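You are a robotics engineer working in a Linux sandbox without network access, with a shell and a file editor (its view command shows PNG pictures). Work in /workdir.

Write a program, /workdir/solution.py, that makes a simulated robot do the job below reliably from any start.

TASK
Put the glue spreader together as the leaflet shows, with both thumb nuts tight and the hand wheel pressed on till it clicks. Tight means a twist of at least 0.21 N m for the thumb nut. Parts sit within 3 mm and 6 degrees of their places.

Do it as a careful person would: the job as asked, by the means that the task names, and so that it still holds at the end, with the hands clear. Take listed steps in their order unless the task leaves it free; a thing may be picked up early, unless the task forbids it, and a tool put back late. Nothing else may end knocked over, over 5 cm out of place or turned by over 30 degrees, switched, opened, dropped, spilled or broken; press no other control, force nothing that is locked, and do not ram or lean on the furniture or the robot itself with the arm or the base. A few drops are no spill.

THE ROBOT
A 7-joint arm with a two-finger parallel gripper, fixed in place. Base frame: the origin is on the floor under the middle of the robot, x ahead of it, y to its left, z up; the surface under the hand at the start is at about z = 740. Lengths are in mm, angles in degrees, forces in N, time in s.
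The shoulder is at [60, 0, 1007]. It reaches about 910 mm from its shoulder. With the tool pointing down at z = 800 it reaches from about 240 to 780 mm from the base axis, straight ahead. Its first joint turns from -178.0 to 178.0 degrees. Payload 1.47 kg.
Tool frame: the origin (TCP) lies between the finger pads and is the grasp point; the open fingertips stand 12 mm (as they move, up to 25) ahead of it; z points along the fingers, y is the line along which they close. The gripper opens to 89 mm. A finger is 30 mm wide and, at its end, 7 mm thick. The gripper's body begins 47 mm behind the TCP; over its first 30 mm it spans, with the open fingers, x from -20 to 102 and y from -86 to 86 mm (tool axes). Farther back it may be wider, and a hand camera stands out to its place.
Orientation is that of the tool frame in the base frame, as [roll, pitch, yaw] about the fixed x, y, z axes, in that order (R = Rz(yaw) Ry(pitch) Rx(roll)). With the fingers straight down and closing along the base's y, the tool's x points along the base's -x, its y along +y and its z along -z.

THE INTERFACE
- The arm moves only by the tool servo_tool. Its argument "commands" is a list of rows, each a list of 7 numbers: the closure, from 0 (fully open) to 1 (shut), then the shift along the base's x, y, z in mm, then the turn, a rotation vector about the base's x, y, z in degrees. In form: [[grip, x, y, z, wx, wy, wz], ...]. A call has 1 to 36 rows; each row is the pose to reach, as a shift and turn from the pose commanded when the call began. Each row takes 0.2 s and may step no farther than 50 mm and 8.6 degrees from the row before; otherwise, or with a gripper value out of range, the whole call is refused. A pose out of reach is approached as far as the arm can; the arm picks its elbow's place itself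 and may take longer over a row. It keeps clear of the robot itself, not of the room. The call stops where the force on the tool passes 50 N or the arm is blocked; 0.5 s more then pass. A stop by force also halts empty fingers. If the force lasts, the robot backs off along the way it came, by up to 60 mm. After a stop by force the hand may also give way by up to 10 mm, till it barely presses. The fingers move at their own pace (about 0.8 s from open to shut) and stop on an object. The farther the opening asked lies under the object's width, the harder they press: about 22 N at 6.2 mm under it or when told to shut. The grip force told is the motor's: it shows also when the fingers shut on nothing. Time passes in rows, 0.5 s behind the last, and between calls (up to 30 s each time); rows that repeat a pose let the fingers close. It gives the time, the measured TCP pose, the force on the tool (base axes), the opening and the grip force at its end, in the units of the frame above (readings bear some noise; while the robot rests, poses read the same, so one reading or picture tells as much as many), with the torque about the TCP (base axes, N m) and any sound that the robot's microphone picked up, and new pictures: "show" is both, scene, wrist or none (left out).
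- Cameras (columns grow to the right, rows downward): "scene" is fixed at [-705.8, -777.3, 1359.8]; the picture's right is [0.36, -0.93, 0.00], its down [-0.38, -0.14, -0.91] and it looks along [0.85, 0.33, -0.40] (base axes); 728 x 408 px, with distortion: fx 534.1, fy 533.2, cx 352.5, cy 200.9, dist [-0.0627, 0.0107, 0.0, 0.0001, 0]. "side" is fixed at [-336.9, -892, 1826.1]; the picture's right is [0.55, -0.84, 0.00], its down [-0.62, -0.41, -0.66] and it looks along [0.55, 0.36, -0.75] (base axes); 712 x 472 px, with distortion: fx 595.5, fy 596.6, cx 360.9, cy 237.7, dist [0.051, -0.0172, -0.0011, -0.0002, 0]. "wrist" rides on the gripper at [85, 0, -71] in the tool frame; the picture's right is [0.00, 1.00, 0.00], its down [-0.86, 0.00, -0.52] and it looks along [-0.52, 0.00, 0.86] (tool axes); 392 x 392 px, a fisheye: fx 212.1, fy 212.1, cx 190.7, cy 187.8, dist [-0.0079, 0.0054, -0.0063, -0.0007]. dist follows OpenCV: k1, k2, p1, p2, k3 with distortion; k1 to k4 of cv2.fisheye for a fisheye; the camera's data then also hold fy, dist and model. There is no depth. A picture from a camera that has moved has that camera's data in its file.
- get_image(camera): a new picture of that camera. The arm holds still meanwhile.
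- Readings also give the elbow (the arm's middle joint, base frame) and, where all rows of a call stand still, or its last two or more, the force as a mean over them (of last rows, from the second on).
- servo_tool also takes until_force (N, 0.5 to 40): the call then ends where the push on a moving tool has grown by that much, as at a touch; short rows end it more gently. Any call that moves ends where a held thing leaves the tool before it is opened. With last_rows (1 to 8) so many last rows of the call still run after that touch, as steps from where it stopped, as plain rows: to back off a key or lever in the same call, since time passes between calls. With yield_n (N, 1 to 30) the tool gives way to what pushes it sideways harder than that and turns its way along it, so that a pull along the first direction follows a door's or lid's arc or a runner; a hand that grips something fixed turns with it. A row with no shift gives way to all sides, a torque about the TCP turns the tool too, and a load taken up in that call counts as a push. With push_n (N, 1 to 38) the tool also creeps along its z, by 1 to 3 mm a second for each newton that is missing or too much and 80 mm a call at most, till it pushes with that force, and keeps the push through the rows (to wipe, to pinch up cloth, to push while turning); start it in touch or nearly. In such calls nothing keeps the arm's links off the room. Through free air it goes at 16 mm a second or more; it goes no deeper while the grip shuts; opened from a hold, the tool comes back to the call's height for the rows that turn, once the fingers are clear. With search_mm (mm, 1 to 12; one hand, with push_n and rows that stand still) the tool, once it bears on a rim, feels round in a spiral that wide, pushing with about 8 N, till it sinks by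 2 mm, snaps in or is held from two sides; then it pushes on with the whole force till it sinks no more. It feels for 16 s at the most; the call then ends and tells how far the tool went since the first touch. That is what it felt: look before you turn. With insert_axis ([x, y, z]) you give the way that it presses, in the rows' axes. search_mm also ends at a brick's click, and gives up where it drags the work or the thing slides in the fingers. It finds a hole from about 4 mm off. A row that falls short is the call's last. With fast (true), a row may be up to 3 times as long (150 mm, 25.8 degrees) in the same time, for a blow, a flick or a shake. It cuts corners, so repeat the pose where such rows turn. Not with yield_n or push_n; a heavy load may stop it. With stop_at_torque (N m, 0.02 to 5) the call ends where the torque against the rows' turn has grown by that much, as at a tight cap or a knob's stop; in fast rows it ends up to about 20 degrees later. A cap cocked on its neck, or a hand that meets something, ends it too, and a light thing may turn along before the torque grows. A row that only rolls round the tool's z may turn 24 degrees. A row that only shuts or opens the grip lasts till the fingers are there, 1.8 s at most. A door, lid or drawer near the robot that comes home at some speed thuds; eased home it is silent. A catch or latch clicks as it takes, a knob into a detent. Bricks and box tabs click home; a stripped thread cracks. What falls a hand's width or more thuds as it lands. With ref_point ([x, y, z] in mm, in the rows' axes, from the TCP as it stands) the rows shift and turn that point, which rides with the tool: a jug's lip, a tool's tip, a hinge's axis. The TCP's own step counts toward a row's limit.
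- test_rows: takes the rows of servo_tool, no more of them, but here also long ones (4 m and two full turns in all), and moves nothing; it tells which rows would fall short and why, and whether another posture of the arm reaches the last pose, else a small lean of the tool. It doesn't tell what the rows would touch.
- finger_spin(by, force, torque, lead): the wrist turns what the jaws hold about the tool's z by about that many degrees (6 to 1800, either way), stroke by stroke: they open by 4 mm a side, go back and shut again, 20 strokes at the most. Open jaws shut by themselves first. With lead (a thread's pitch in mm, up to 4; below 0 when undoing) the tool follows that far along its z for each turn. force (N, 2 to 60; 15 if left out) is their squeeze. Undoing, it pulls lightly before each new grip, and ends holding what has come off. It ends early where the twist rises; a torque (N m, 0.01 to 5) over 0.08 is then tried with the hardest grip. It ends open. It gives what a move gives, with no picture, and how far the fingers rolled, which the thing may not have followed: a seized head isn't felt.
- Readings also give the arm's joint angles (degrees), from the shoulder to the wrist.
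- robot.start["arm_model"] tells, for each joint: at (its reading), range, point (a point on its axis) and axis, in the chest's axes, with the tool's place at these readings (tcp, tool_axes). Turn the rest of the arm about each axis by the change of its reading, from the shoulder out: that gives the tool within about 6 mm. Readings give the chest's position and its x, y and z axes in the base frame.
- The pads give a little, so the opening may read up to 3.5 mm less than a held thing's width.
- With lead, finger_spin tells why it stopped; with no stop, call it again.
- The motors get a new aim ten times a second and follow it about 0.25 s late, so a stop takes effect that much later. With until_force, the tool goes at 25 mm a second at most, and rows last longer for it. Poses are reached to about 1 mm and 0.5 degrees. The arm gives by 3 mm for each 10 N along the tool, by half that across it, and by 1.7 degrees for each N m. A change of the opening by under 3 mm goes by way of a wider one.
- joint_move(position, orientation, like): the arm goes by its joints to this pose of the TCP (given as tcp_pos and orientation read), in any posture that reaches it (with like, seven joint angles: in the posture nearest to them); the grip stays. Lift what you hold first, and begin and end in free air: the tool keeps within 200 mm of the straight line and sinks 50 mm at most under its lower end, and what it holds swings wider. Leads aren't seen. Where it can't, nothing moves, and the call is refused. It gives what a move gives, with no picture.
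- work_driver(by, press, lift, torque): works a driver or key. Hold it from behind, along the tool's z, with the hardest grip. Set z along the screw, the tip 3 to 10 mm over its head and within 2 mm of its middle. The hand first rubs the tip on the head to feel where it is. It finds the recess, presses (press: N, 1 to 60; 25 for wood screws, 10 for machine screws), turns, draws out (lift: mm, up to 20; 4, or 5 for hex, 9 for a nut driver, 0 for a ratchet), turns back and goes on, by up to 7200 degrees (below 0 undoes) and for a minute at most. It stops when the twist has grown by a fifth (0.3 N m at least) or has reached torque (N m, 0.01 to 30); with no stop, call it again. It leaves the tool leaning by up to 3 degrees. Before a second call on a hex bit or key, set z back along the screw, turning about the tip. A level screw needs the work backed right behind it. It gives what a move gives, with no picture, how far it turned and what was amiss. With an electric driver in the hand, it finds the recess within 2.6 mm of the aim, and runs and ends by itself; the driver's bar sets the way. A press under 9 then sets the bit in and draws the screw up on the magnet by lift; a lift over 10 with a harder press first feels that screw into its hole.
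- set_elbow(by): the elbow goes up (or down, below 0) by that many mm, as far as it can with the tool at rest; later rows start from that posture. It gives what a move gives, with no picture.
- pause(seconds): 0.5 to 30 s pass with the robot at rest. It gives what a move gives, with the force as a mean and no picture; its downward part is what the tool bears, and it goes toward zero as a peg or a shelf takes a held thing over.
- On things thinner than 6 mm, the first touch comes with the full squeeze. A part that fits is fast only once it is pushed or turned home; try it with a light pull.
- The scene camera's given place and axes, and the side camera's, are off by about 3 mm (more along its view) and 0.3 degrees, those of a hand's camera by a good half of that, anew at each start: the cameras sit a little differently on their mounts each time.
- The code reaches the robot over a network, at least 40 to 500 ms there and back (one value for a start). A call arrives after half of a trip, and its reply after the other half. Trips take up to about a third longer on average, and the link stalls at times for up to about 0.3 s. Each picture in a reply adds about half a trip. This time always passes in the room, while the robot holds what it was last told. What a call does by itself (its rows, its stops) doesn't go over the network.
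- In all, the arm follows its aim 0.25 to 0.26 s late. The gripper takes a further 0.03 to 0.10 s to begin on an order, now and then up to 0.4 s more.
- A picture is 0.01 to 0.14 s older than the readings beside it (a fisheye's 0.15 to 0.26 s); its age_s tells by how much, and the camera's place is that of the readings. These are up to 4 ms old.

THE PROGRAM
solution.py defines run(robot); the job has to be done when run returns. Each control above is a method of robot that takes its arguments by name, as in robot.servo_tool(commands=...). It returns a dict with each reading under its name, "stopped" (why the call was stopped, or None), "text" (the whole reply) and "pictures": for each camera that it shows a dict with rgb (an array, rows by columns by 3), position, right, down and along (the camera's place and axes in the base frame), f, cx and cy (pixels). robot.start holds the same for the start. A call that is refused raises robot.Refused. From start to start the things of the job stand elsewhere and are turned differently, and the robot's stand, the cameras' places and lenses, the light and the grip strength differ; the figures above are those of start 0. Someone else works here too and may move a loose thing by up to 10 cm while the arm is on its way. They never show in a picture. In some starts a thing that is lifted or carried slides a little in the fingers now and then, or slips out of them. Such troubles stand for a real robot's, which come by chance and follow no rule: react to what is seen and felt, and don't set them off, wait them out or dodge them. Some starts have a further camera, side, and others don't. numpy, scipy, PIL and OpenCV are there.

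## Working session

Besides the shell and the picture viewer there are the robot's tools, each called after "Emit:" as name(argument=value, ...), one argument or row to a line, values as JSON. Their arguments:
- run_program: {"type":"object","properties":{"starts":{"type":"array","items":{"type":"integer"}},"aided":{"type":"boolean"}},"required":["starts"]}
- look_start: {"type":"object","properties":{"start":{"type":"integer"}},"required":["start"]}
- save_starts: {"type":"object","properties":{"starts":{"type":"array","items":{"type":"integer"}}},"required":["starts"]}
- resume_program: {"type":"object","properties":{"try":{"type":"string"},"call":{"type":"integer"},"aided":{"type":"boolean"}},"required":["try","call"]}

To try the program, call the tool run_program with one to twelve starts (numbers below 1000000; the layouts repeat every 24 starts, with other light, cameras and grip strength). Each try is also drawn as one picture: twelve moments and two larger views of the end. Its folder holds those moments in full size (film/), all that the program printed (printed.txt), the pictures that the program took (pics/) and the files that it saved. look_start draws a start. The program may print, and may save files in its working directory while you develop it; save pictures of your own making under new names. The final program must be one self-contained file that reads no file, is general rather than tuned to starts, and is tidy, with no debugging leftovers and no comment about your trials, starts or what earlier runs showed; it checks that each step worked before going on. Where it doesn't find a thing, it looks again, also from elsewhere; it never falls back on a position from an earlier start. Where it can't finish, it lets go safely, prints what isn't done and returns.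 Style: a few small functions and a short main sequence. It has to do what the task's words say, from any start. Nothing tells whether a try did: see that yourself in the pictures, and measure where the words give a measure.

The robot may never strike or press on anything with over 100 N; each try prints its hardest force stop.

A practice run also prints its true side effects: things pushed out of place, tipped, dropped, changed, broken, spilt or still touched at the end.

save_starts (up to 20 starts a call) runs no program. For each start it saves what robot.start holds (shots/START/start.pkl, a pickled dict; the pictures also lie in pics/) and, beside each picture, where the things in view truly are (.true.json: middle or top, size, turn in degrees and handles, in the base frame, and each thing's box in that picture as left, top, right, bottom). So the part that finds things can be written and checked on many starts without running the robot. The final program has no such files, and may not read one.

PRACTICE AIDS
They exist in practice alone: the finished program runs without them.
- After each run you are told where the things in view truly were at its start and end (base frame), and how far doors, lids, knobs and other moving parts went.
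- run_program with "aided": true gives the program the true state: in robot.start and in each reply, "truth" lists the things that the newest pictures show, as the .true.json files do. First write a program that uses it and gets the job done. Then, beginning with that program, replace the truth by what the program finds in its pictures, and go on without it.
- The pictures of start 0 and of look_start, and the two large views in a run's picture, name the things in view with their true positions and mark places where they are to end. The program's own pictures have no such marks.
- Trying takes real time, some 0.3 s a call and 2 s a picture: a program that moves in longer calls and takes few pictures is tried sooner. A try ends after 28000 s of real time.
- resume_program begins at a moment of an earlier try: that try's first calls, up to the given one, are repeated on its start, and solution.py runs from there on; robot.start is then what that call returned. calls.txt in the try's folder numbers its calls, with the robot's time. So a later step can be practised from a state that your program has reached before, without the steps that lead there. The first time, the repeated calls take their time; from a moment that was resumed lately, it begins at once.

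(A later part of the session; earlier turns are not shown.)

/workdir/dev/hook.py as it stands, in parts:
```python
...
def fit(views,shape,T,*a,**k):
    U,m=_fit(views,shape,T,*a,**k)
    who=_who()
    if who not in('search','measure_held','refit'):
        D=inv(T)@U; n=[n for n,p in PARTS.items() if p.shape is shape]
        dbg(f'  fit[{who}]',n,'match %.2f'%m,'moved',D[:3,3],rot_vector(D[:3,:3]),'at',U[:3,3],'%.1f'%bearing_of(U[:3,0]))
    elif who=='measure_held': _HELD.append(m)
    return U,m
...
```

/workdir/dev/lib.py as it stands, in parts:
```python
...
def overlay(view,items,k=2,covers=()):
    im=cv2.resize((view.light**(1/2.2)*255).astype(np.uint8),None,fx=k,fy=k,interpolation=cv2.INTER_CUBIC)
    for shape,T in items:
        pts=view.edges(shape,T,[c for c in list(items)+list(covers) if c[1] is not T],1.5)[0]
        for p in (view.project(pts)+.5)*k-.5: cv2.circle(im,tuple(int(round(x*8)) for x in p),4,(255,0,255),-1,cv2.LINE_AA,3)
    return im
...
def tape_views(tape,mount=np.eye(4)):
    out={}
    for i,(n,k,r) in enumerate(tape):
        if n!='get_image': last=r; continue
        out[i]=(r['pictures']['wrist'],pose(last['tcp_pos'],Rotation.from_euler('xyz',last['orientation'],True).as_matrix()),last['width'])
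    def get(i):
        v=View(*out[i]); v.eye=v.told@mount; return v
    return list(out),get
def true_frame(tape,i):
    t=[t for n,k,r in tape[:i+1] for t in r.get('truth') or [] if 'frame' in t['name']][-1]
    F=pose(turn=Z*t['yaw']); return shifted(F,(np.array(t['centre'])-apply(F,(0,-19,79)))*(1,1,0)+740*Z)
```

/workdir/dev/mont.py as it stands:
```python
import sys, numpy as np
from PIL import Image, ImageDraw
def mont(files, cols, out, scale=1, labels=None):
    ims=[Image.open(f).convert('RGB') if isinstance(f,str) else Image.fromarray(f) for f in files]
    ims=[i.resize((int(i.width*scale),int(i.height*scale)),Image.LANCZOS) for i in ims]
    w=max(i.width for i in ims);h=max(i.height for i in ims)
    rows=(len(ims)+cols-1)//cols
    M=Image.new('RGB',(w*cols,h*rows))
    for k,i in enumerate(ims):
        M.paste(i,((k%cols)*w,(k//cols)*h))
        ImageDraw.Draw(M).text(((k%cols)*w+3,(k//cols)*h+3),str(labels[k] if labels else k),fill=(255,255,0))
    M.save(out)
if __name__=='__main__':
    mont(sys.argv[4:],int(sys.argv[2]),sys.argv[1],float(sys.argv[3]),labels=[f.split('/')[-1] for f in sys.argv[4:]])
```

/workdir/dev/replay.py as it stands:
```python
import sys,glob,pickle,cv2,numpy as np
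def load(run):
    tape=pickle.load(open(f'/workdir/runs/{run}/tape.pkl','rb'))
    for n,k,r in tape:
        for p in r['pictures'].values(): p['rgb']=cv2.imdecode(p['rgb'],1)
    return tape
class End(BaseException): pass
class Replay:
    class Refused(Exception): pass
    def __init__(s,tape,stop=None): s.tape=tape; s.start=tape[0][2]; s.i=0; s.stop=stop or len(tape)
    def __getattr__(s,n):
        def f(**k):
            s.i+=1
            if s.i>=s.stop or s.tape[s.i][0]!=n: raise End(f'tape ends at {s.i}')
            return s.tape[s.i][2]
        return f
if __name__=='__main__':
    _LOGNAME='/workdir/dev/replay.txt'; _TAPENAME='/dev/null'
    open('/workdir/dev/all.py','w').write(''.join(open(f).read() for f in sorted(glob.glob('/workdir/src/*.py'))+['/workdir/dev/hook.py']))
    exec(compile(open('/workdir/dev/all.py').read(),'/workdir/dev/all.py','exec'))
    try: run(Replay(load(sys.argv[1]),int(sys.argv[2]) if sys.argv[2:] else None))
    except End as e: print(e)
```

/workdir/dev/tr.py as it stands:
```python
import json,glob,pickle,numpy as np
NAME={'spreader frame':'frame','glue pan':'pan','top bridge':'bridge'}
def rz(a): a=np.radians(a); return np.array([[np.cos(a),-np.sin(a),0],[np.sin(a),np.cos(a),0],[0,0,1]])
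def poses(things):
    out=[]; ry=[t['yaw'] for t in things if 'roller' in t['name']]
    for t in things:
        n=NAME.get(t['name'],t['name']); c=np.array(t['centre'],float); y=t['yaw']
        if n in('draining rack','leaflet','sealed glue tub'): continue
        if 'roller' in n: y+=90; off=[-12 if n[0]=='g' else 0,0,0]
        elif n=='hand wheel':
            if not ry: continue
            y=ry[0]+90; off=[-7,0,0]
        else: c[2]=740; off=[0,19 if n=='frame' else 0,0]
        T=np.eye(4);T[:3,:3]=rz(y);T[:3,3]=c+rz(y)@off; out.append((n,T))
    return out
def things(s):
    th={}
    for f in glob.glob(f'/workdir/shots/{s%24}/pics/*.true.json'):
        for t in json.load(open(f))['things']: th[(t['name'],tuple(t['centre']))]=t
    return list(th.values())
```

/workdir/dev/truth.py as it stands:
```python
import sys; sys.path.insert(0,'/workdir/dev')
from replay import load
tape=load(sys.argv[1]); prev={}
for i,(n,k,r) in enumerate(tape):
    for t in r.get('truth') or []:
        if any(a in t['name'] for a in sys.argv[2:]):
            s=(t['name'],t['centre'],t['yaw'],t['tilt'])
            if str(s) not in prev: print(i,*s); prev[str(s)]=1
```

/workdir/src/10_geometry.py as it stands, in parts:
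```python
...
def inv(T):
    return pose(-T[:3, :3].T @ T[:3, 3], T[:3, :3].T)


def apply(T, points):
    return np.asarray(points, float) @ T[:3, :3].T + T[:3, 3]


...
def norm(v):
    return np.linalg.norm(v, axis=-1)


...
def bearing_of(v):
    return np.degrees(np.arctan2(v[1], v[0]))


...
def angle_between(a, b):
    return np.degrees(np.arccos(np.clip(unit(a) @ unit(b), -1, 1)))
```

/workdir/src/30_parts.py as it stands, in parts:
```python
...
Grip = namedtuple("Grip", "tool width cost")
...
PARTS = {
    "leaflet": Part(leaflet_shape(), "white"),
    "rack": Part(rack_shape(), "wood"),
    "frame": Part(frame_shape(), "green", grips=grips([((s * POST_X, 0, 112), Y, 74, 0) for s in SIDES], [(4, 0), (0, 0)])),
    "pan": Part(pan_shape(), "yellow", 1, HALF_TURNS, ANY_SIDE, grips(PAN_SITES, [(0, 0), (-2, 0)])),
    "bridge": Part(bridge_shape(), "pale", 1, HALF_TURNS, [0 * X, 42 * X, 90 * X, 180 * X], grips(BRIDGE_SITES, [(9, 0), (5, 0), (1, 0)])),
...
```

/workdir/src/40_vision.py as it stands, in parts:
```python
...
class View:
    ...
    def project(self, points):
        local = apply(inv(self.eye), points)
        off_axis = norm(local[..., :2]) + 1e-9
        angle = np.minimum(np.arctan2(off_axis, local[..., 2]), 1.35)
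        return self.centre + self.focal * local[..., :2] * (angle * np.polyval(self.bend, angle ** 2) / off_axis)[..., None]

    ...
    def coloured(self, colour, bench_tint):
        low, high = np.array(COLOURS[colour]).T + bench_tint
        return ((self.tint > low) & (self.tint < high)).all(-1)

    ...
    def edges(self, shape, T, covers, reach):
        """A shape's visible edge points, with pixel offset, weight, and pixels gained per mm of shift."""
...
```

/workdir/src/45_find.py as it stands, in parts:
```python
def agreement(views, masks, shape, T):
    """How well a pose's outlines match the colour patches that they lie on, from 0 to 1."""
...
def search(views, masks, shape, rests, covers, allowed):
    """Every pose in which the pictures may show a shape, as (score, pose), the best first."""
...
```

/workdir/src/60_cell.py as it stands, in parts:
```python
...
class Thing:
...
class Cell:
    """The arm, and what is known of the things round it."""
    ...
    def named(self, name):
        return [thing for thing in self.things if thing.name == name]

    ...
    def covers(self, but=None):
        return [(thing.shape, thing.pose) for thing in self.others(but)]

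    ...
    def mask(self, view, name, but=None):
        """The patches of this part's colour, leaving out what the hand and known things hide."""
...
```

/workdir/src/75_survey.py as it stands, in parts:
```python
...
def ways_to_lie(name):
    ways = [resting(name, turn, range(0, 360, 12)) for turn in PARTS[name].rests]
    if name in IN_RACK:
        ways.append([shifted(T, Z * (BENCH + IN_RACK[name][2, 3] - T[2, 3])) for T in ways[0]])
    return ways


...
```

```bash
cd /workdir && export OMP_NUM_THREADS=1 OPENBLAS_NUM_THREADS=1 && cat > dev/held2.py <<'E'
exec(open('/workdir/dev/lib.py').read())
def true_of(r,name,near):
    c=[t for t in r['truth'] if tr.NAME.get(t['name'],t['name'])==name]
    return min(c,key=lambda t:norm(np.array(t['centre'])-near)) if c else None
def cases(run):
    tape=load(run); ids,get=tape_views(tape)
    for s in pickle.load(open(f'/workdir/runs/{run}/states.pkl','rb')):
        if s['kind']!='measure_held': continue
        b,a=s['before'],s['after']; name=[t[0] for t in b['things'] if t[3]][0]; i=b['i']+1
        v=get(i); v.eye=v.told@b['mount']; sh=PARTS[name].shape
        prior,post=[v.tool@inv(x['grip'][0]) for x in(b,a)]
        t=true_of(tape[i][2],name,apply(prior,sh.middle))
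        yield i,name,v,prior,post,Grip(*b['grip']),t,b
if __name__=='__main__' and 'held2' in sys.argv[0]:
  for run in sys.argv[1:]:
    print(run)
    for i,name,v,prior,post,grip,t,b in cases(run):
        sh=PARTS[name].shape; e=[(apply(T,sh.middle)-t['centre'])@v.tool[:3,:3] for T in(prior,post)]
        print(f'  {i:4d} {name[:6]:6s} prior',e[0].round(1),'post',e[1].round(1),'tilt %.0f %.0f true %.0f'%(*[angle_between(Z,T[:3,2]) for T in(prior,post)],t['tilt']),'lean %.0f'%angle_between(-Z,v.tool[:3,2]),'w %.1f'%v.opening)
E
python dev/held2.py 018_start45 018_start32 018_start35 018_start36
```

```text
018_start45
    65 pan    prior [-1.4 -1.2 -0.6] post [-1.4 -1.2 -0.6] tilt 0 0 true 0 lean 0 w 2.8
    68 pan    prior [-1.1 -0.7  0.5] post [-2.8 -0.7  1.1] tilt 0 1 true 1 lean 0 w 2.8
    91 pan    prior [-3.1 -0.3  1.4] post [-3.1 -0.3  4.3] tilt 0 2 true 1 lean 2 w 2.7
   108 brass  prior [-0.9  0.1  0.2] post [-1.3  0.1  0.2] tilt 0 1 true 0 lean 8 w 20.6
   111 brass  prior [-1.7  0.5 -0.3] post [-2.   0.5  0.8] tilt 0 0 true 1 lean 9 w 20.6
   134 brass  prior [-1.2 -0.1  1.2] post [-1.4 -0.1  1.2] tilt 0 0 true 1 lean 8 w 20.6
   178 brass  prior [-2.2  0.2  1.4] post [-2.3  0.2  1.4] tilt 0 0 true 1 lean 9 w 20.6
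   284 brass  prior [ 0.4  0.1 -0.8] post [ 0.2  0.1 -0.8] tilt 0 0 true 0 lean 8 w 21.1
   287 brass  prior [-0.4 -0.  -0.2] post [-0.3 -0.  -0.2] tilt 0 0 true 1 lean 8 w 21.1
   305 brass  prior [-0.2  0.3  0.4] post [-0.3  0.3  0.4] tilt 0 0 true 0 lean 8 w 21.1
   309 brass  prior [-0.3  0.5  0.3] post [-0.3  0.5  0.3] tilt 0 0 true 0 lean 8 w 21.1
   329 groove prior [-0.1 -0.3 -0.2] post [ 0.  -0.3 -0.2] tilt 10 10 true 90 lean 12 w 47.9
   333 groove prior [-0.2  0.3 -0.4] post [-0.3  0.3 -0.5] tilt 0 1 true 90 lean 8 w 47.9
   357 groove prior [ 0.1  0.4 -0.1] post [ 0.1  0.4 -0.1] tilt 0 0 true 90 lean 7 w 47.9
   394 tall b prior [-0.4  0.1  0.4] post [-2.7  0.1  1.1] tilt 0 2 true 0 lean 0 w 21.3
   398 tall b prior [-2.5  0.   0.8] post [-3.   0.   4.1] tilt 0 4 true 2 lean 2 w 21.3
   433 tall b prior [-3.  -0.4  4.5] post [-3.  -0.4  4.5] tilt 0 0 true 2 lean 3 w 20.7
   484 tall b prior [-1.5  0.2  0.3] post [-1.5  0.2  0.3] tilt 0 0 true 0 lean 0 w 21.0
   489 tall b prior [-1.3  0.   0.4] post [-3.4  0.   4.8] tilt 0 2 true 0 lean 0 w 21.0
   523 tall b prior [-4.1 -0.2  5.4] post [-6.9 -0.2  5.1] tilt 0 5 true 2 lean 2 w 21.0
   569 tall b prior [-5.   0.2  4.8] post [-5.2  0.2  4.4] tilt 0 1 true 3 lean 3 w 21.0
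   646 rubber prior [ 0.2 -0.  -0.4] post [ 0.4 -0.  -1. ] tilt 160 160 true 90 lean 20 w 47.4
   650 rubber prior [ 0.2  0.5 -1.2] post [ 0.3  0.5 -1.2] tilt 180 180 true 90 lean 0 w 47.4
   667 bridge prior [-0.   0.3  0.4] post [-0.5  0.3 -0.2] tilt 0 0 true 0 lean 0 w 24.0
   670 bridge prior [-0.3  0.2 -1.1] post [-0.2  0.2 -1.1] tilt 0 0 true 0 lean 0 w 24.0
   687 thumb  prior [-0.1 -0.2  0.4] post [-0.2 -0.2  0.4] tilt 0 0 true 0 lean 0 w 29.3
   690 thumb  prior [-0.7  1.  -0.5] post [-0.6  1.  -0.5] tilt 0 0 true 0 lean 0 w 29.3
   713 thumb  prior [-0.7 -0.3 -0.8] post [-0.5 -0.3 -0.4] tilt 0 1 true 1 lean 0 w 27.8
   717 thumb  prior [-0.9 -0.6  0.9] post [-0.8 -0.6  0.9] tilt 0 0 true 1 lean 1 w 27.8
   744 hand w prior [ 0.  -0.   0.5] post [-0.1 -0.   0.4] tilt 0 0 true 90 lean 37 w 54.1
   802 hand w prior [ 0.3  0.3 -0.2] post [-2.4  0.3  1. ] tilt 90 98 true 0 lean 60 w 56.2
   819 hand w prior [-0.3  0.2 -0.2] post [-3.1  0.2  1.4] tilt 90 98 true 0 lean 60 w 56.2
   836 hand w prior [0.1 0.1 0.1] post [ 0.   0.1 -0.4] tilt 90 92 true 0 lean 60 w 55.9
   839 hand w prior [-0.4  0.4 -0.1] post [-0.5  0.4 -0.1] tilt 20 20 true 92 lean 34 w 55.9
018_start32
    67 pan    prior [-0.3 -0.6 -0. ] post [-2.4 -0.6  4. ] tilt 0 0 true 0 lean 8 w 2.8
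    71 pan    prior [-2.6 -0.1  3.9] post [-2.9 -0.1  3.6] tilt 0 1 true 0 lean 7 w 2.8
    88 brass  prior [ 0.5 -0.2  0.1] post [ 0.5 -0.2  0.7] tilt 0 1 true 0 lean 8 w 21.0
    92 brass  prior [ 0.5 -0.   0.3] post [-1.  -0.   1.4] tilt 0 2 true 1 lean 9 w 21.0
   118 brass  prior [ 1.   0.2 -0.4] post [ 0.8  0.2 -0.2] tilt 0 2 true 0 lean 8 w 21.3
   122 brass  prior [0.8 0.2 0. ] post [0.7 0.2 0. ] tilt 0 0 true 1 lean 9 w 21.3
   140 groove prior [-0.5  0.1 -0.1] post [-0.5  0.1 -0.1] tilt 180 180 true 90 lean 8 w 47.4
   143 groove prior [-0.5 -0.1 -0.4] post [-0.4 -0.1 -0.4] tilt 180 180 true 90 lean 7 w 47.4
   162 tall b prior [ 0.2 -0.8  0.4] post [ 0.1 -0.8  0.4] tilt 0 0 true 0 lean 0 w 20.8
   166 tall b prior [-0.1 -0.4 -3.4] post [ 0.6 -0.4 -0.5] tilt 0 1 true 0 lean 0 w 20.8
   188 tall b prior [0.2 0.4 0. ] post [0.3 0.4 1.1] tilt 0 0 true 0 lean 0 w 21.2
   191 tall b prior [0.5 0.3 1.6] post [0.3 0.3 0.2] tilt 0 0 true 0 lean 0 w 20.6
   212 rubber prior [-0.2 -0.1 -0.3] post [-0.2 -0.1 -0.3] tilt 180 180 true 90 lean 0 w 47.5
   215 rubber prior [ 0.3  0.2 -0.7] post [0.1 0.2 0. ] tilt 180 180 true 90 lean 0 w 47.5
   319 bridge prior [-1.1  0.3 -0.3] post [-1.1  0.3  0.5] tilt 0 0 true 0 lean 0 w 23.9
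   323 bridge prior [-0.4  0.9  1. ] post [-0.4  0.9  0.2] tilt 0 1 true 0 lean 0 w 23.9
   346 bridge prior [-0.8 -0.4  0.2] post [ 0.2 -0.4  5.6] tilt 0 4 true 0 lean 1 w 23.9
   390 bridge prior [-0.3  0.4  7. ] post [1.  0.4 6. ] tilt 0 4 true 0 lean 5 w 23.9
   528 bridge prior [0.2 0.1 0.1] post [ 0.5  0.1 -0.6] tilt 0 0 true 0 lean 0 w 24.1
   531 bridge prior [ 0.3  0.7 -0.9] post [ 0.2  0.7 -0.9] tilt 0 0 true 0 lean 0 w 24.1
   548 thumb  prior [ 0.1  0.2 -0.3] post [-0.   0.2 -0.3] tilt 0 0 true 0 lean 0 w 29.4
   551 thumb  prior [ 0.1  0.4 -0. ] post [0.1 0.4 0.4] tilt 0 2 true 0 lean 0 w 29.4
   574 thumb  prior [0.5 0.1 0.3] post [0.4 0.1 0.3] tilt 0 0 true 1 lean 0 w 29.6
   577 thumb  prior [0.  0.6 0.1] post [-0.   0.6  0.1] tilt 0 0 true 1 lean 0 w 29.6
   600 hand w prior [ 0.4 -0.   0.2] post [ 0.4 -0.   0.2] tilt 0 0 true 90 lean 8 w 55.9
   604 hand w prior [-0.   0.2  0.9] post [0.  0.8 0.7] tilt 10 10 true 90 lean 12 w 55.9
   677 hand w prior [ 2.9 -0.3 -2.7] post [ 2.  -0.3 -1. ] tilt 0 2 true 90 lean 8 w 52.1
   681 hand w prior [ 2.  -0.1 -0.8] post [ 2.  -0.1 -0.8] tilt 10 10 true 89 lean 11 w 52.1
018_start35
    36 pan    prior [-1.3  1.  -1.1] post [-1.2  1.   0.8] tilt 0 5 true 0 lean 22 w 2.9
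   104 pan    prior [-1.1 -1.1  0.4] post [-1.1 -1.1  0.4] tilt 0 0 true 0 lean 0 w 2.5
   107 pan    prior [-0.3 -0.7 -0.7] post [-2.  -0.7 -0.1] tilt 0 1 true 0 lean 0 w 2.5
   127 brass  prior [-0.   0.1 -0.1] post [ 0.   0.1 -0.1] tilt 0 0 true 0 lean 15 w 20.9
   130 brass  prior [-0.   0.3 -1.9] post [-1.2  0.3  1.6] tilt 0 2 true 0 lean 15 w 20.9
   152 brass  prior [-0.8 -0.4 -0.2] post [-0.7 -0.4 -0.2] tilt 0 0 true 0 lean 23 w 21.2
   215 brass  prior [-0.5  0.1 -0.1] post [-0.6  0.1  0.7] tilt 0 0 true 0 lean 23 w 20.9
   219 brass  prior [-1.2  0.1  0.5] post [-1.2  0.1  0.5] tilt 0 0 true 0 lean 23 w 20.9
   237 groove prior [-0.6 -0.4 -0.2] post [-0.6 -0.4 -0.2] tilt 180 180 true 90 lean 7 w 47.5
   240 groove prior [0.6 0.1 0.4] post [ 0.8  0.1 -0.5] tilt 180 179 true 90 lean 7 w 47.5
   259 tall b prior [0.2 0.5 0.3] post [0.1 0.5 0.3] tilt 0 0 true 0 lean 0 w 20.8
   262 tall b prior [-0.   0.   0.2] post [-0.1  0.   0.2] tilt 0 0 true 0 lean 0 w 20.8
   280 tall b prior [-1.7 -0.1  0.1] post [-1.7 -0.1  0.1] tilt 0 0 true 0 lean 0 w 20.6
   283 tall b prior [-1.3 -0.2  0.7] post [-0.9 -0.2  1.1] tilt 0 0 true 0 lean 0 w 20.6
   302 rubber prior [0.5 0.1 0.6] post [0.4 0.1 0.6] tilt 180 180 true 90 lean 0 w 47.7
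   306 rubber prior [0.7 0.1 0.7] post [0.8 0.1 0.6] tilt 180 179 true 90 lean 0 w 47.7
   324 bridge prior [ 0.1 -0.3 -0.1] post [ 0.  -0.3 -0.1] tilt 0 0 true 0 lean 0 w 23.9
   383 bridge prior [-0.  -0.4 -0.2] post [-0.  -0.4 -0.2] tilt 0 0 true 0 lean 0 w 24.3
   387 bridge prior [-0.4  0.3  0.1] post [-0.7  0.3  1. ] tilt 0 1 true 0 lean 0 w 24.3
   405 thumb  prior [-0.   0.1  0.1] post [-0.   0.1  0.1] tilt 0 0 true 0 lean 0 w 29.5
   409 thumb  prior [-0.2  0.8 -0.5] post [ 0.7  0.8 -0.9] tilt 0 2 true 0 lean 0 w 28.9
   433 thumb  prior [-0.7 -0.5  0.4] post [-0.4 -0.5  0.7] tilt 0 0 true 0 lean 8 w 27.6
   437 thumb  prior [-1.1  0.4  0.5] post [-1.1  0.4  0.5] tilt 0 0 true 1 lean 8 w 27.6
   461 hand w prior [ 0.9 -0.2  0.2] post [ 0.9 -0.2  0.2] tilt 0 0 true 90 lean 21 w 53.9
   465 hand w prior [-1.5 -0.3 -5.7] post [-0.4  0.1  1. ] tilt 10 10 true 92 lean 16 w 51.7
018_start36
    35 pan    prior [ 0.5 -1.1 -0.3] post [ 0.4 -1.1  0.5] tilt 0 3 true 0 lean 0 w 2.8
    38 pan    prior [ 0.4 -0.5  1. ] post [-0.1 -0.5  1.4] tilt 0 1 true 3 lean 3 w 2.8
    56 brass  prior [-0.2  0.4 -0.2] post [-1.7  0.4  0.3] tilt 0 0 true 0 lean 8 w 20.7
    60 brass  prior [-1.5  0.5  0.9] post [-1.5  0.5  0.8] tilt 0 0 true 1 lean 7 w 20.7
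    82 brass  prior [-0.2 -0.2 -0.6] post [-0.3 -0.2 -0.6] tilt 0 0 true 0 lean 52 w 21.2
   100 brass  prior [-0.4 -0.1 -0.5] post [-0.5 -0.1 -0.5] tilt 0 0 true 0 lean 15 w 21.0
   103 brass  prior [-0.9 -0.2 -0.3] post [-1.  -0.2 -0.3] tilt 0 0 true 0 lean 15 w 21.0
   124 groove prior [-1.4 -0.6 -0.3] post [-0.7 -0.6  0.6] tilt 180 179 true 90 lean 8 w 47.5
   127 groove prior [-0.   0.1  0.9] post [-0.9  0.1 -0.7] tilt 180 178 true 89 lean 9 w 47.5
   146 tall b prior [-1.3  0.   0.6] post [-1.4  0.   0.6] tilt 0 0 true 0 lean 0 w 20.7
   149 tall b prior [-1.2  0.   0.3] post [-1.2  0.   0.3] tilt 0 0 true 0 lean 0 w 20.7
   171 tall b prior [-2.   0.1  0.2] post [-2.   0.1  0.2] tilt 0 0 true 0 lean 0 w 21.1
   175 tall b prior [-1.7 -0.7 -0.3] post [-1.8 -0.7 -0.3] tilt 0 0 true 0 lean 0 w 21.1
   202 rubber prior [-0.8 -0.4 -0.4] post [-0.6 -0.4 -1.4] tilt 180 180 true 90 lean 0 w 47.5
   205 rubber prior [-0.6  0.4 -1.2] post [-1.1  0.4 -1.6] tilt 180 180 true 90 lean 0 w 47.5
   223 bridge prior [-0.4  0.5 -0.6] post [-0.4  0.5 -0.6] tilt 0 0 true 0 lean 22 w 24.1
   227 bridge prior [-0.3 -0.2 -0.5] post [-0.3 -0.2 -0.5] tilt 0 0 true 0 lean 22 w 24.1
   244 thumb  prior [-1.7 -0.   0.2] post [-1.7 -0.   0.2] tilt 0 0 true 1 lean 0 w 29.7
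   247 thumb  prior [-1.2 -0.2  0.3] post [-1.2 -0.2  0.3] tilt 0 0 true 1 lean 0 w 29.7
   270 thumb  prior [-1.3  0.2 -0.3] post [-1.2  0.2 -0.3] tilt 0 0 true 0 lean 0 w 29.4
   273 thumb  prior [-1.2  0.5 -0.2] post [-1.2  0.5 -0.2] tilt 0 0 true 0 lean 0 w 29.4
   296 hand w prior [-0.4 -0.1  0.5] post [-0.6 -0.1 -0.2] tilt 0 1 true 90 lean 7 w 56.0
   299 hand w prior [-1.2 -0.  -0.2] post [-1.1 -0.  -0.2] tilt 10 10 true 91 lean 13 w 56.0
```

```bash
cd /workdir && export OMP_NUM_THREADS=1 OPENBLAS_NUM_THREADS=1 && cat >> dev/lib.py <<'E'
class Dummy: pass
def cell_of(b,tape):
    r=Dummy(); r.start=tape[0][2]; c=Cell(r); c.mount=b['mount']; c.bench_tint=b['tint']; c.bench=b['bench']
    for n,T,f,h in b['things']:
        t=Thing(n,T); t.fitted=f; c.things.append(t)
        if h: c.held=t
    c.frame=c.named('frame')[0]; c.grip=Grip(*b['grip']) if b['grip'] else None
    return c
def states(run,kind): return [s for s in pickle.load(open(f'/workdir/runs/{run}/states.pkl','rb')) if s['kind']==kind]
E
python - <<'E'
exec(open('/workdir/dev/lib.py').read())
for run in ('018_start28','018_start32','018_start35','018_start45','017_start33'):
    tape=load(run)
    for s in states(run,'inspect'):
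        b=s['before']; ids,get=tape_views(tape,b['mount']); views=[get(i) for i in ids if b['i']<i<=s['after']['i']]
        if len(views)<4: continue
        cell=cell_of(b,tape); name,rough=s['args']; part=PARTS[name]; point=apply(rough,part.shape.middle)
        masks=[cell.mask(v,name) for v in views]; print(run,name)
        for rests in ways_to_lie(name):
            for sc,T in search(views,masks,part.shape,rests,cell.covers(),lambda p:norm(p-point)<part.shape.radius+25)[:1]:
                T,m=fit(views,part.shape,T,cell.covers(),reaches=(1.5,)); N=sum(len(v.edges(part.shape,T,cell.covers(),1.5)[0]) for v in views)
                print('   tilt %3.0f score %.2f match %.2f agree %.2f N %d'%(angle_between(Z,T[:3,2]),sc,m,agreement(views,masks,part.shape,T),N))
for run in ('018_start32','018_start45','018_start35','018_start36'):
    tape=load(run); prev=None
    for s in states(run,'feel_in'):
        b=s['before']; F=[T for n,T,f,h in b['things'] if n=='frame'][0]
        D=inv(true_frame(tape,b['i']))@F; txt=str(D[:2,3].round(1))+' %.1f'%bearing_of(D[:3,0])
        if txt!=prev: print(run,b['i'],txt)
        prev=txt
E
```

```text
Traceback (most recent call last):
  File "<stdin>", line 4, in <module>
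  File "<string>", line 36, in states
FileNotFoundError: [Errno 2] No such file or directory: '/workdir/runs/018_start28/states.pkl'
```

```bash
cd /workdir && export OMP_NUM_THREADS=1 OPENBLAS_NUM_THREADS=1 && timeout 400 python dev/collect.py 018_start28; cat > dev/flip.py <<'E'
exec(open('/workdir/dev/lib.py').read())
for run in sys.argv[1:]:
    tape=load(run)
    for s in states(run,'inspect'):
        b=s['before']; ids,get=tape_views(tape,b['mount']); views=[get(i) for i in ids if b['i']<i<=s['after']['i']]
        if len(views)<4: continue
        cell=cell_of(b,tape); name,rough=s['args']; part=PARTS[name]; point=apply(rough,part.shape.middle)
        masks=[cell.mask(v,name) for v in views]; print(run,name)
        for rests in ways_to_lie(name):
            for sc,T in search(views,masks,part.shape,rests,cell.covers(),lambda p:norm(p-point)<part.shape.radius+25)[:1]:
                T,m=fit(views,part.shape,T,cell.covers(),reaches=(1.5,)); N=sum(len(v.edges(part.shape,T,cell.covers(),1.5)[0]) for v in views)
                print('   tilt %3.0f score %.2f match %.2f agree %.2f N %d'%(angle_between(Z,T[:3,2]),sc,m,agreement(views,masks,part.shape,T),N))
E
python dev/flip.py 018_start28 018_start32 018_start35 018_start45 017_start33
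```

```text
Setback: the pan slipped out of the fingers.
Setback: something is in the way.
Setback: something is in the way.
Setback: the fingers did not close on the pan.
Setback: the fingers did not close on the pan.
Setback: the fingers did not close on the pan.
Not done: pan, brass bearing, brass bearing, grooved roller, tall bearing, tall bearing, rubber roller, bridge, thumb nut, thumb nut, hand wheel
018_start28 253 254 20
018_start28 pan
   tilt   0 score 0.39 match 0.40 agree 0.91 N 1520
   tilt  90 score 0.13 match 0.18 agree 0.63 N 1132
   tilt  90 score 0.04 match 0.13 agree 0.28 N 1050
   tilt 180 score 0.42 match 0.42 agree 0.90 N 941
018_start32 bridge
   tilt   0 score 0.50 match 0.55 agree 0.92 N 1495
   tilt  42 score 0.12 match 0.19 agree 0.57 N 1461
   tilt  90 score 0.06 match 0.13 agree 0.38 N 1389
   tilt 180 score 0.06 match 0.12 agree 0.43 N 1548
018_start35 pan
   tilt   0 score 0.33 match 0.40 agree 0.84 N 1437
   tilt  90 score 0.13 match 0.22 agree 0.56 N 976
   tilt  90 score 0.06 match 0.16 agree 0.30 N 956
   tilt 180 score 0.30 match 0.36 agree 0.82 N 876
018_start35 brass bearing
   tilt   0 score 0.45 match 0.50 agree 0.87 N 831
   tilt  90 score 0.13 match 0.25 agree 0.47 N 856
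   tilt  90 score 0.23 match 0.29 agree 0.71 N 835
   tilt 180 score 0.40 match 0.46 agree 0.84 N 834
018_start35 bridge
   tilt   0 score 0.62 match 0.69 agree 0.94 N 1507
   tilt  42 score 0.13 match 0.21 agree 0.59 N 1519
   tilt  90 score 0.08 match 0.15 agree 0.43 N 1343
   tilt 180 score 0.08 match 0.17 agree 0.43 N 1590
018_start45 hand wheel
   tilt   0 score 0.07 match 0.16 agree 0.37 N 796
   tilt  90 score 0.35 match 0.51 agree 0.69 N 702
   tilt 113 score 0.12 match 0.20 agree 0.56 N 815
   tilt   0 score 0.04 match 0.17 agree 0.22 N 780
017_start33 thumb nut
   tilt   0 score 0.45 match 0.49 agree 0.84 N 572
   tilt  90 score 0.13 match 0.17 agree 0.71 N 637
   tilt 180 score 0.12 match 0.16 agree 0.65 N 675
```

```bash
cd /workdir && export OMP_NUM_THREADS=1 OPENBLAS_NUM_THREADS=1 && cat > dev/ferr.py <<'E'
exec(open('/workdir/dev/lib.py').read())
for run in sys.argv[1:]:
    tape=load(run); prev=None
    for s in states(run,'feel_in'):
        b=s['before']; F=[T for n,T,f,h in b['things'] if n=='frame'][0]
        D=inv(true_frame(tape,b['i']))@F; txt=str(D[:2,3].round(1))+' %.1f'%bearing_of(D[:3,0])
        if txt!=prev: print(run,b['i'],txt)
        prev=txt
E
python dev/ferr.py 018_start32 018_start45 018_start35 018_start36 017_start33 016_start24
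```

```text
018_start32 72 [ 0.8 -0.3] 0.1
018_start32 324 [-10.2   0.3] -0.3
018_start32 532 [ 0.4 -0.4] 0.4
018_start32 682 [ 0.5 -0.3] -0.5
018_start45 69 [11.8  0.2] -0.1
018_start45 288 [ 0.6 -0. ] 0.0
018_start45 840 [0.8 0. ] 0.0
018_start35 108 [ 0.6 -0.6] 0.2
018_start35 220 [ 0.5 -0.6] 0.2
018_start35 388 [ 0.6 -0.6] 0.2
018_start36 39 [-0.5  0.4] -0.3
017_start33 41 [-0.1 -0.4] -0.1
017_start33 288 [ 0.1 -0.4] -0.2
016_start24 41 [0.2 0.4] 0.1
016_start24 260 [-0.5 -0.3] 0.1
016_start24 397 [0.2 0.4] 0.1
```

```bash
cd /workdir && export OMP_NUM_THREADS=1 OPENBLAS_NUM_THREADS=1 && python - <<'E'
exec(open('/workdir/dev/lib.py').read())
ims=[]
def crop(v,shape,T,r,k,on=True):
    im=overlay(v,[(shape,T)] if on else [],k); c=((v.project(apply(T,shape.middle))+.5)*k).astype(int); im=np.pad(im,((r,r),(r,r),(0,0)))
    return im[c[1]:c[1]+2*r,c[0]:c[0]+2*r]
for run,want in (('018_start28','pan'),('018_start35','brass bearing')):
    tape=load(run)
    for s in states(run,'inspect'):
        b=s['before']; ids,get=tape_views(tape,b['mount']); views=[get(i) for i in ids if b['i']<i<=s['after']['i']]
        name,rough=s['args']
        if len(views)<4 or name!=want: continue
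        cell=cell_of(b,tape); part=PARTS[name]; point=apply(rough,part.shape.middle); masks=[cell.mask(v,name) for v in views]
        sc,T=search(views,masks,part.shape,ways_to_lie(name)[0],cell.covers(),lambda p:norm(p-point)<part.shape.radius+25)[0]
        k=3 if name=='pan' else 8
        ims+=[crop(v,part.shape,T,235,k) for v in views]+([crop(v,part.shape,T,235,k,False) for v in views] if name!='pan' else [])
mont(ims,4,'/workdir/m.png')
print([t for t in tr.things(28) if 'pan' in t['name'] or 'brass' in t['name']][:2])
E
```

```text
[{'name': 'glue pan', 'centre': [391.0, 420.0, 756.0], 'size': [126.0, 58.0, 32.0], 'yaw': -91.0, 'tilt': 0, 'foot_top_z': [740.0, 772.0], 'box': [251, 188, 278, 210]}, {'name': 'brass bearing', 'centre': [401.0, 214.0, 749.0], 'size': [21.0, 34.0, 18.0], 'yaw': 92.0, 'tilt': 0, 'foot_top_z': [740.0, 758.0], 'box': [286, 216, 295, 226]}]
```

View /workdir/m.png

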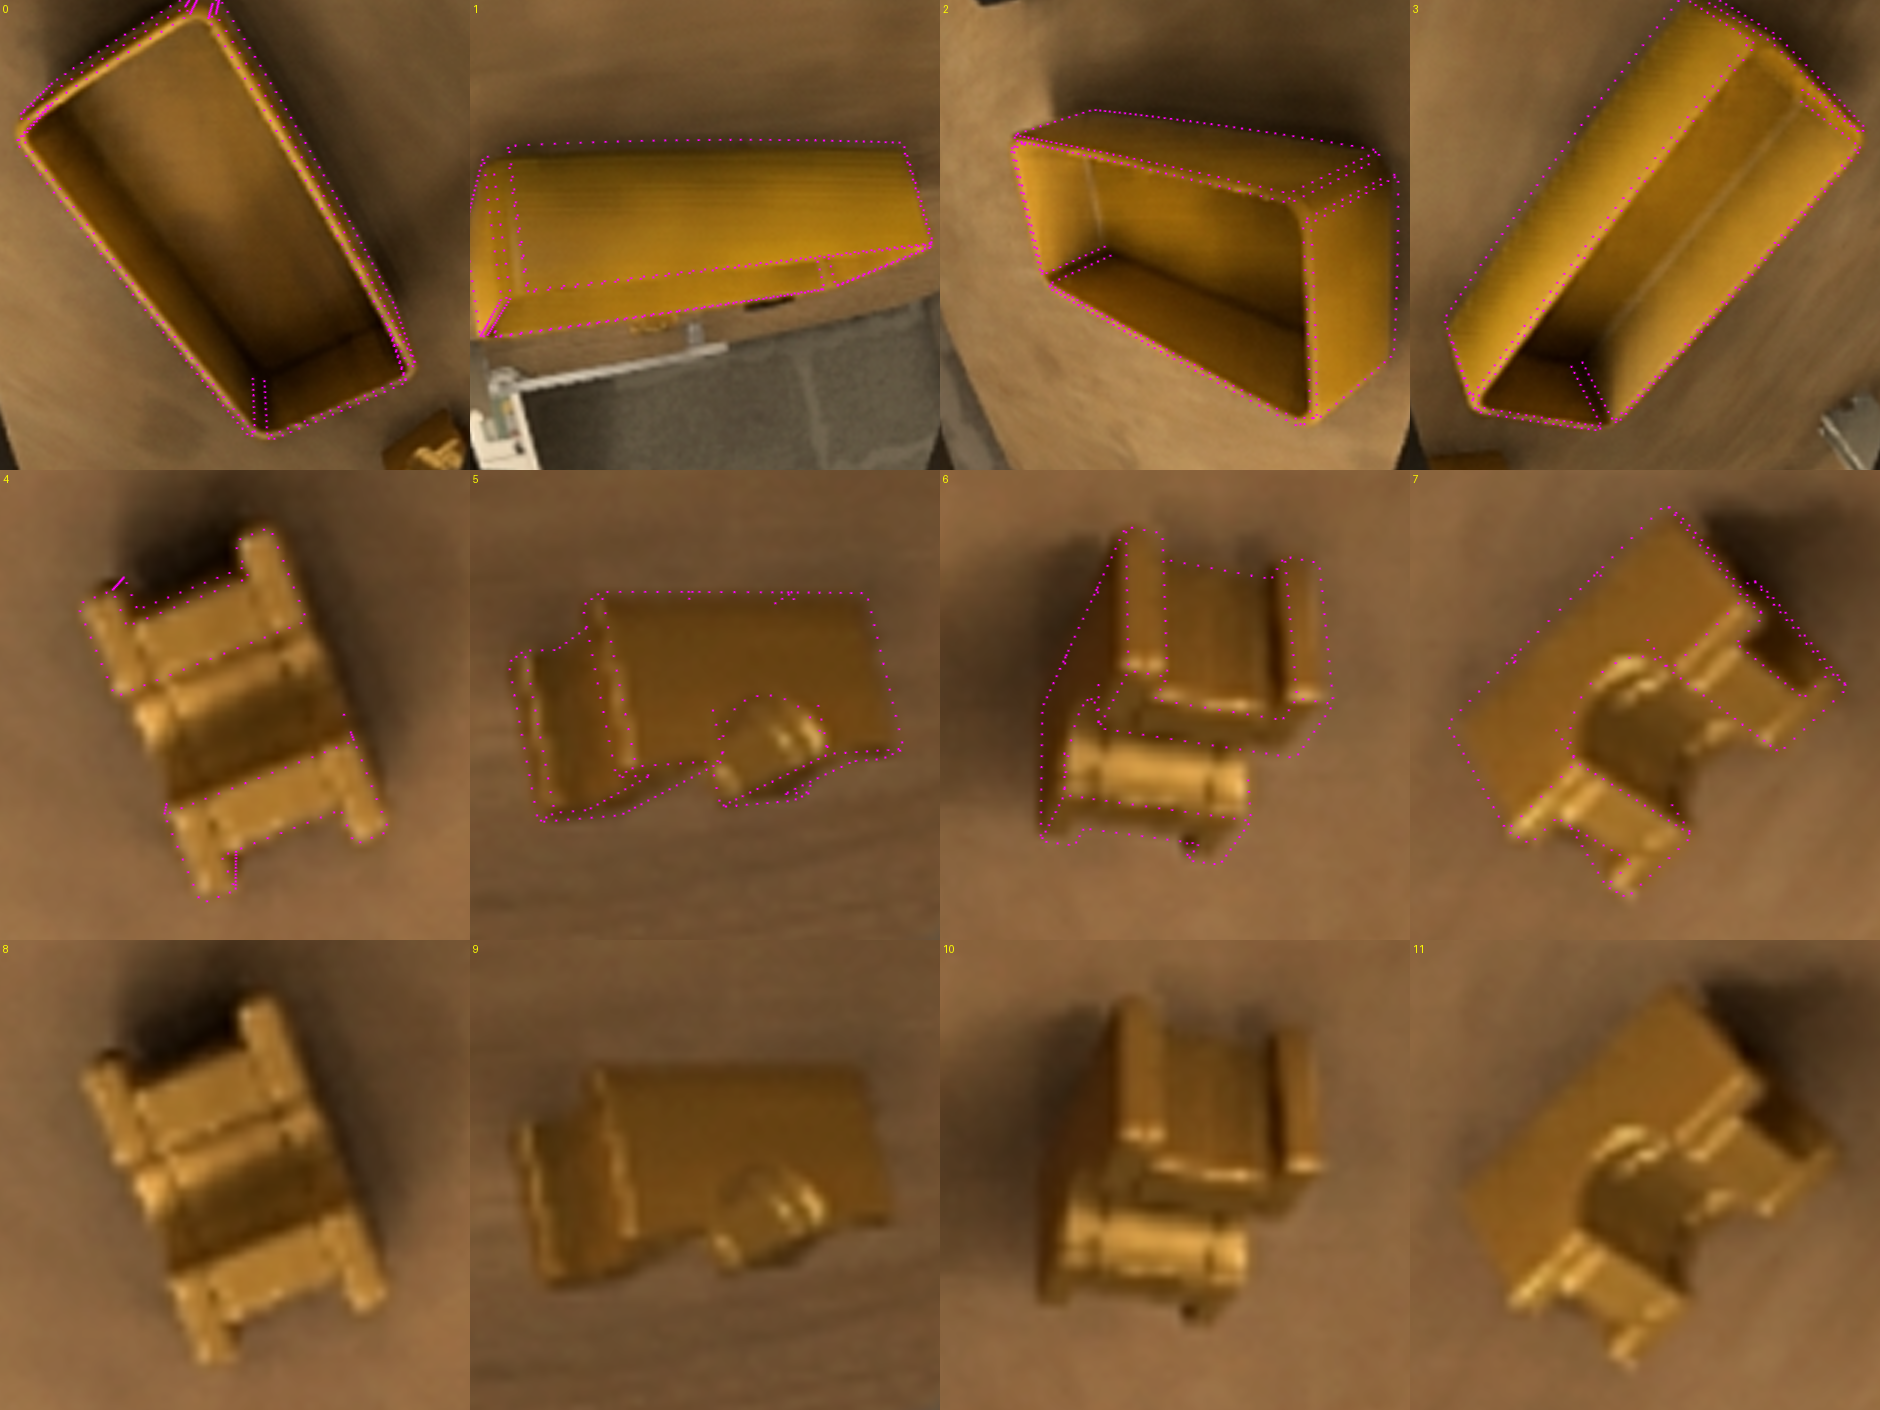

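```bash
cd /workdir && export OMP_NUM_THREADS=1 OPENBLAS_NUM_THREADS=1 && for r in 018_start32 018_start45; do python dev/truth.py $r frame; grep -A12 "draw_frame" runs/$r/log.txt | grep -e draw_ -e "g1.00"|cut -c1-170; done; grep -B3 -A12 "#674" runs/018_start32/log.txt | cut -c1-200;  grep -B14 "hand wheel has shifted" runs/018_start32/log.txt | cut -c1-200
```

```text
0 spreader frame [680.0, 36.0, 819.0] -5.0 0
33 spreader frame [604.0, 46.0, 819.0] -3.0 0
286 spreader frame [598.0, 46.0, 819.0] -2.0 0
494 spreader frame [592.0, 47.0, 819.0] -2.0 0
644 spreader frame [582.0, 47.0, 819.0] -1.0 0
645 spreader frame [581.0, 47.0, 819.0] -1.0 0
>> draw_frame -100
   #32 t=100 servo 1r g1.00 d[0.0, 0.0, 0.0]  -> [592.0, 62.7, 865.3] F [-1.0, -2.3, -0.2] w 73.9 mean force: [-0.57, -1.37, 0.28]
   #33 t=106 servo 29r g1.00 d[-99.9, 8.5, 0.0]  -> [501.2, 70.4, 866.4] F [17.5, -2.1, -1.0] w 73.9
>> draw_frame -20
   #285 t=836 servo 1r g1.00 d[0.0, 0.0, 0.0]  -> [514.7, 69.4, 864.4] F [-0.1, 0.3, 0.0] w 74.0 mean force: [0.22, 0.15, 0.06]
   #286 t=839 servo 9r g1.00 d[-20.5, 1.3, -0.7]  -> [502.6, 68.9, 865.6] F [19.1, -1.4, -0.6] w 74.0
>> draw_frame -20
   #493 t=1298 servo 1r g1.00 d[0.0, 0.0, 0.0]  -> [498.1, 69.1, 865.7] F [-0.2, -1.7, -0.1] w 74.1 mean force: [0.04, -0.04, -0.01]
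   #494 t=1300 servo 9r g1.00 d[-20.1, 0.5, 0.3]  -> [487.4, 68.9, 866.6] F [21.4, -1.8, -4.1] w 74.1
>> draw_frame -20
   #643 t=2007 servo 1r g1.00 d[0.0, 0.0, 0.0]  -> [503.6, 67.8, 864.8] F [-2.2, -2.8, 2.7] w 74.4 mean force: [-1.44, -1.79, 2.13]
   #644 t=2010 servo 8r g1.00 d[-19.2, 0.2, -0.3]  -> [492.1, 67.7, 866.0] F [21.3, -0.7, -2.6] w 73.7
0 spreader frame [590.0, -326.0, 819.0] 155.0 0
33 spreader frame [564.0, -315.0, 819.0] 153.0 0
>> draw_frame 40
   #32 t=96 servo 1r g1.00 d[0.0, 0.0, 0.0]  -> [500.3, -305.0, 865.5] F [2.0, -3.6, 0.3] w 74.0 mean force: [1.58, -1.19, 0.82]
   #33 t=100 servo 13r g1.00 d[-35.7, 16.7, 0.2]  -> [469.8, -288.2, 865.4] F [15.4, -6.6, -1.1] w 74.1
   #672 t=2075 servo 28r g0.24 d[-0.4, 2.2, -121.7] {'until_force': 8} -> [314.7, 428.1, 830.7] F [0.1, 0.3, 0.2] w 67.9
   #673 picture
  refit hand wheel score 0.35 moved [ 1.59 -0.21 -0.  ] 1.1 at [310.53 424.85 768.  ]
   #674 t=2080 servo 12r g0.24 d[-2.9, -2.9, -44.7] {'until_force': 8} -> [313.2, 426.6, 784.1] F [-0.1, -1.5, -0.1] w 67.9
   #675 t=2082 servo 1r g1.00 d[0.0, 0.0, 0.0]  -> [313.0, 426.8, 784.9] F [0.2, -0.2, 0.2] w 52.1 mean force: [0.01, 0.17, -0.03]
   #676 t=2084 servo 9r g1.00 d[0.0, 0.0, 25.0] {'until_force': 20} -> [312.6, 426.9, 811.2] F [-1.7, 0.3, -1.2] w 52.1
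   #677 picture
  held hand wheel match0 0.20 best 0.40(5) shift [-0.98  0.    1.48] turn [ 0.   -1.66  0.  ]
  plan[fetch] tool [ 3.75  0.   18.35] z [-0.1  -0.   -0.99] w 56 c1.0 [  5. 650. 816.  11.  -5.  -6.]
>> insert hand wheel
   #678 t=2089 servo 12r g1.00 d[0.2, 0.3, 161.0]  -> [311.4, 427.0, 971.1] F [0.9, -0.5, -0.1] w 52.1
   #679 t=2097 servo 34r g1.00 d[375.2, -371.9, -0.3]  -> [687.3, 54.7, 971.5] F [0.3, -0.1, -0.1] w 52.1
   #680 t=2099 servo 5r g1.00 d[27.6, 2.5, -0.1]  -> [715.0, 56.9, 970.7] F [0.8, 0.3, -0.1] w 52.1
   #681 picture
  held hand wheel match0 0.42 best 0.48(3) shift [-0.   -0.    0.01] turn [0.   0.09 0.  ]
  fit[insert] ['frame'] match 0.51 moved [-1.5  -0.11  0.  ] [-0.   0.   0.2] at [580.36  65.66 740.  ] -1.3
  refit hand wheel score 0.54 moved [-0.17 -0.8   0.  ] -0.1 at [ 611.25 -224.23  786.9 ]
   #597 t=1874 servo 12r g0.24 d[-1.5, 5.8, -44.5] {'until_force': 8} -> [611.9, -226.8, 804.2] F [0.7, -0.3, 0.2] w 67.7
   #598 t=1876 servo 1r g1.00 d[0.0, 0.0, 0.0]  -> [612.0, -226.8, 804.5] F [-0.5, 0.4, -0.7] w 55.9 mean force: [-0.06, 0.0, 0.13]
   #599 t=1878 servo 9r g1.00 d[3.1, -26.8, -0.0] {'until_force': 20} -> [614.6, -254.3, 803.4] F [-0.2, 0.0, -0.2] w 55.9
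   #600 picture
  held hand wheel match0 0.46 best 0.50(1) shift [0.03 0.   0.01] turn [-0.    0.12 -0.  ]
  plan[fetch] tool [ 2.59  0.   17.62] z [-0.13  0.   -0.99] w 56 c1.0 [  5. 660. 815.  11.  -6.  -6.]
>> insert hand wheel
   #601 t=1883 servo 12r g1.00 d[-0.1, -0.8, 166.4]  -> [613.7, -255.0, 971.2] F [-0.3, -0.4, -0.7] w 55.9
   #602 t=1888 servo 20r g1.00 d[73.2, 308.2, -0.4]  -> [686.8, 53.8, 969.9] F [-0.1, 0.2, -0.8] w 55.9
   #603 t=1889 servo 1r g1.00 d[19.6, 1.7, 0.1]  -> [706.6, 56.1, 970.5] F [-0.2, -0.3, -0.9] w 55.9
   #604 picture
  held hand wheel match0 0.36 best 0.51(9) shift [ 0.07  0.69 -0.  ] turn [-0.   0.9  0. ]
  fit[insert] ['frame'] match 0.45 moved [-1.17 -0.38  0.  ] [-0.   -0.    0.07] at [591.9   65.21 740.  ] -1.5
!! TROUBLE the hand wheel has shifted in the fingers
```

```bash
cd /workdir && export OMP_NUM_THREADS=1 OPENBLAS_NUM_THREADS=1 && cat > dev/slips.py <<'E'
import sys,glob,pickle,numpy as np
np.set_printoptions(suppress=True,precision=0,linewidth=200)
for d in sorted(sum((glob.glob(f'/workdir/runs/{a}*') for a in sys.argv[1:]),[])):
    try: tape=pickle.load(open(d+'/tape.pkl','rb'))
    except Exception: continue
    prev=None; t0=None; n_pick=0; out=[]
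    for i,(n,k,r) in enumerate(tape):
        if n!='servo_tool': continue
        g=k['commands'][-1][0]
        if g==1 and r['width']>1.5 and t0 is None: t0,p0,dist,w0=r['t'],np.array(r['tcp_pos']),0,r['width']; n_pick+=1
        elif g<1: t0=None
        elif t0 is not None:
            dist+=np.linalg.norm(np.array(r['tcp_pos'])-prev['tcp_pos'])
            if r['width']<w0/2 or 'left the tool' in r['text']:
                out.append(f"   #{i} pick{n_pick} w{w0} after {r['t']-t0:.0f}s {dist:.0f}mm z{r['tcp_pos'][2]:.0f} {k.get('until_force','')} {len(k['commands'])}r {(r['stopped'] or '')[:18]}"); t0=None
        prev=r
    print(d[-11:],n_pick,*out,sep='\n' if out else ' ')
E
python dev/slips.py 01
```

```text
013_start15 5
014_start15 11
015_start24 11
015_start26 1
015_start27 1
015_start28
6
   #143 pick6 w20.9 after 5s 185mm z982  10r 
015_start29 2
015_start33
6
   #160 pick6 w21.2 after 8s 408mm z985  13r stopped in row 10:
015_start34
1
   #35 pick1 w2.9 after 12s 450mm z971  27r stopped in row 24:
015_start37 1
015_start42 1
015_start43 1
016_start24 12
017_start33
13
   #232 pick10 w29.3 after 4s 25mm z795  12r stopped in row 1: 
018_start25 2
018_start28
5
   #37 pick1 w2.5 after 9s 355mm z975  31r stopped in row 12:
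018_start32
18
   #232 pick9 w23.8 after 3s 23mm z805 20 9r stopped in row 9: 
018_start35
14
   #153 pick4 w21.2 after 6s 125mm z898  12r stopped in row 9: 
   #325 pick10 w23.9 after 7s 185mm z967  11r 
018_start36 12
018_start45 16
```

```bash
cd /workdir && export OMP_NUM_THREADS=1 OPENBLAS_NUM_THREADS=1 && python - <<'E'
exec(open('/workdir/dev/lib.py').read())
ims=[]
for run in ('018_start25','018_start32','018_start45','017_start33','018_start35','018_start36'):
    tape=load(run); b=states(run,'grasp')[0]['before']; ids,get=tape_views(tape,b['mount'])
    late=states(run,'check_seat')
    close=[i for i in ids if i<b['i']][-4:]
    for i in (close[0],close[2])+((late[5]['after']['i'],) if late else (close[1],)):
        v=get(i); im=(v.light**(1/2.2)*255).astype(np.uint8); o=im.copy()//2
        for c,col in (('pale',(255,255,255)),('dark',(60,60,255)),('yellow',(255,255,0)),('red',(255,0,0))): o[v.coloured(c,b['tint'])&v.open]=col
        ims+=[im[:330],o[:330]]
mont(ims,6,'/workdir/m.png',0.8)
E
```

```text
(no output)
```

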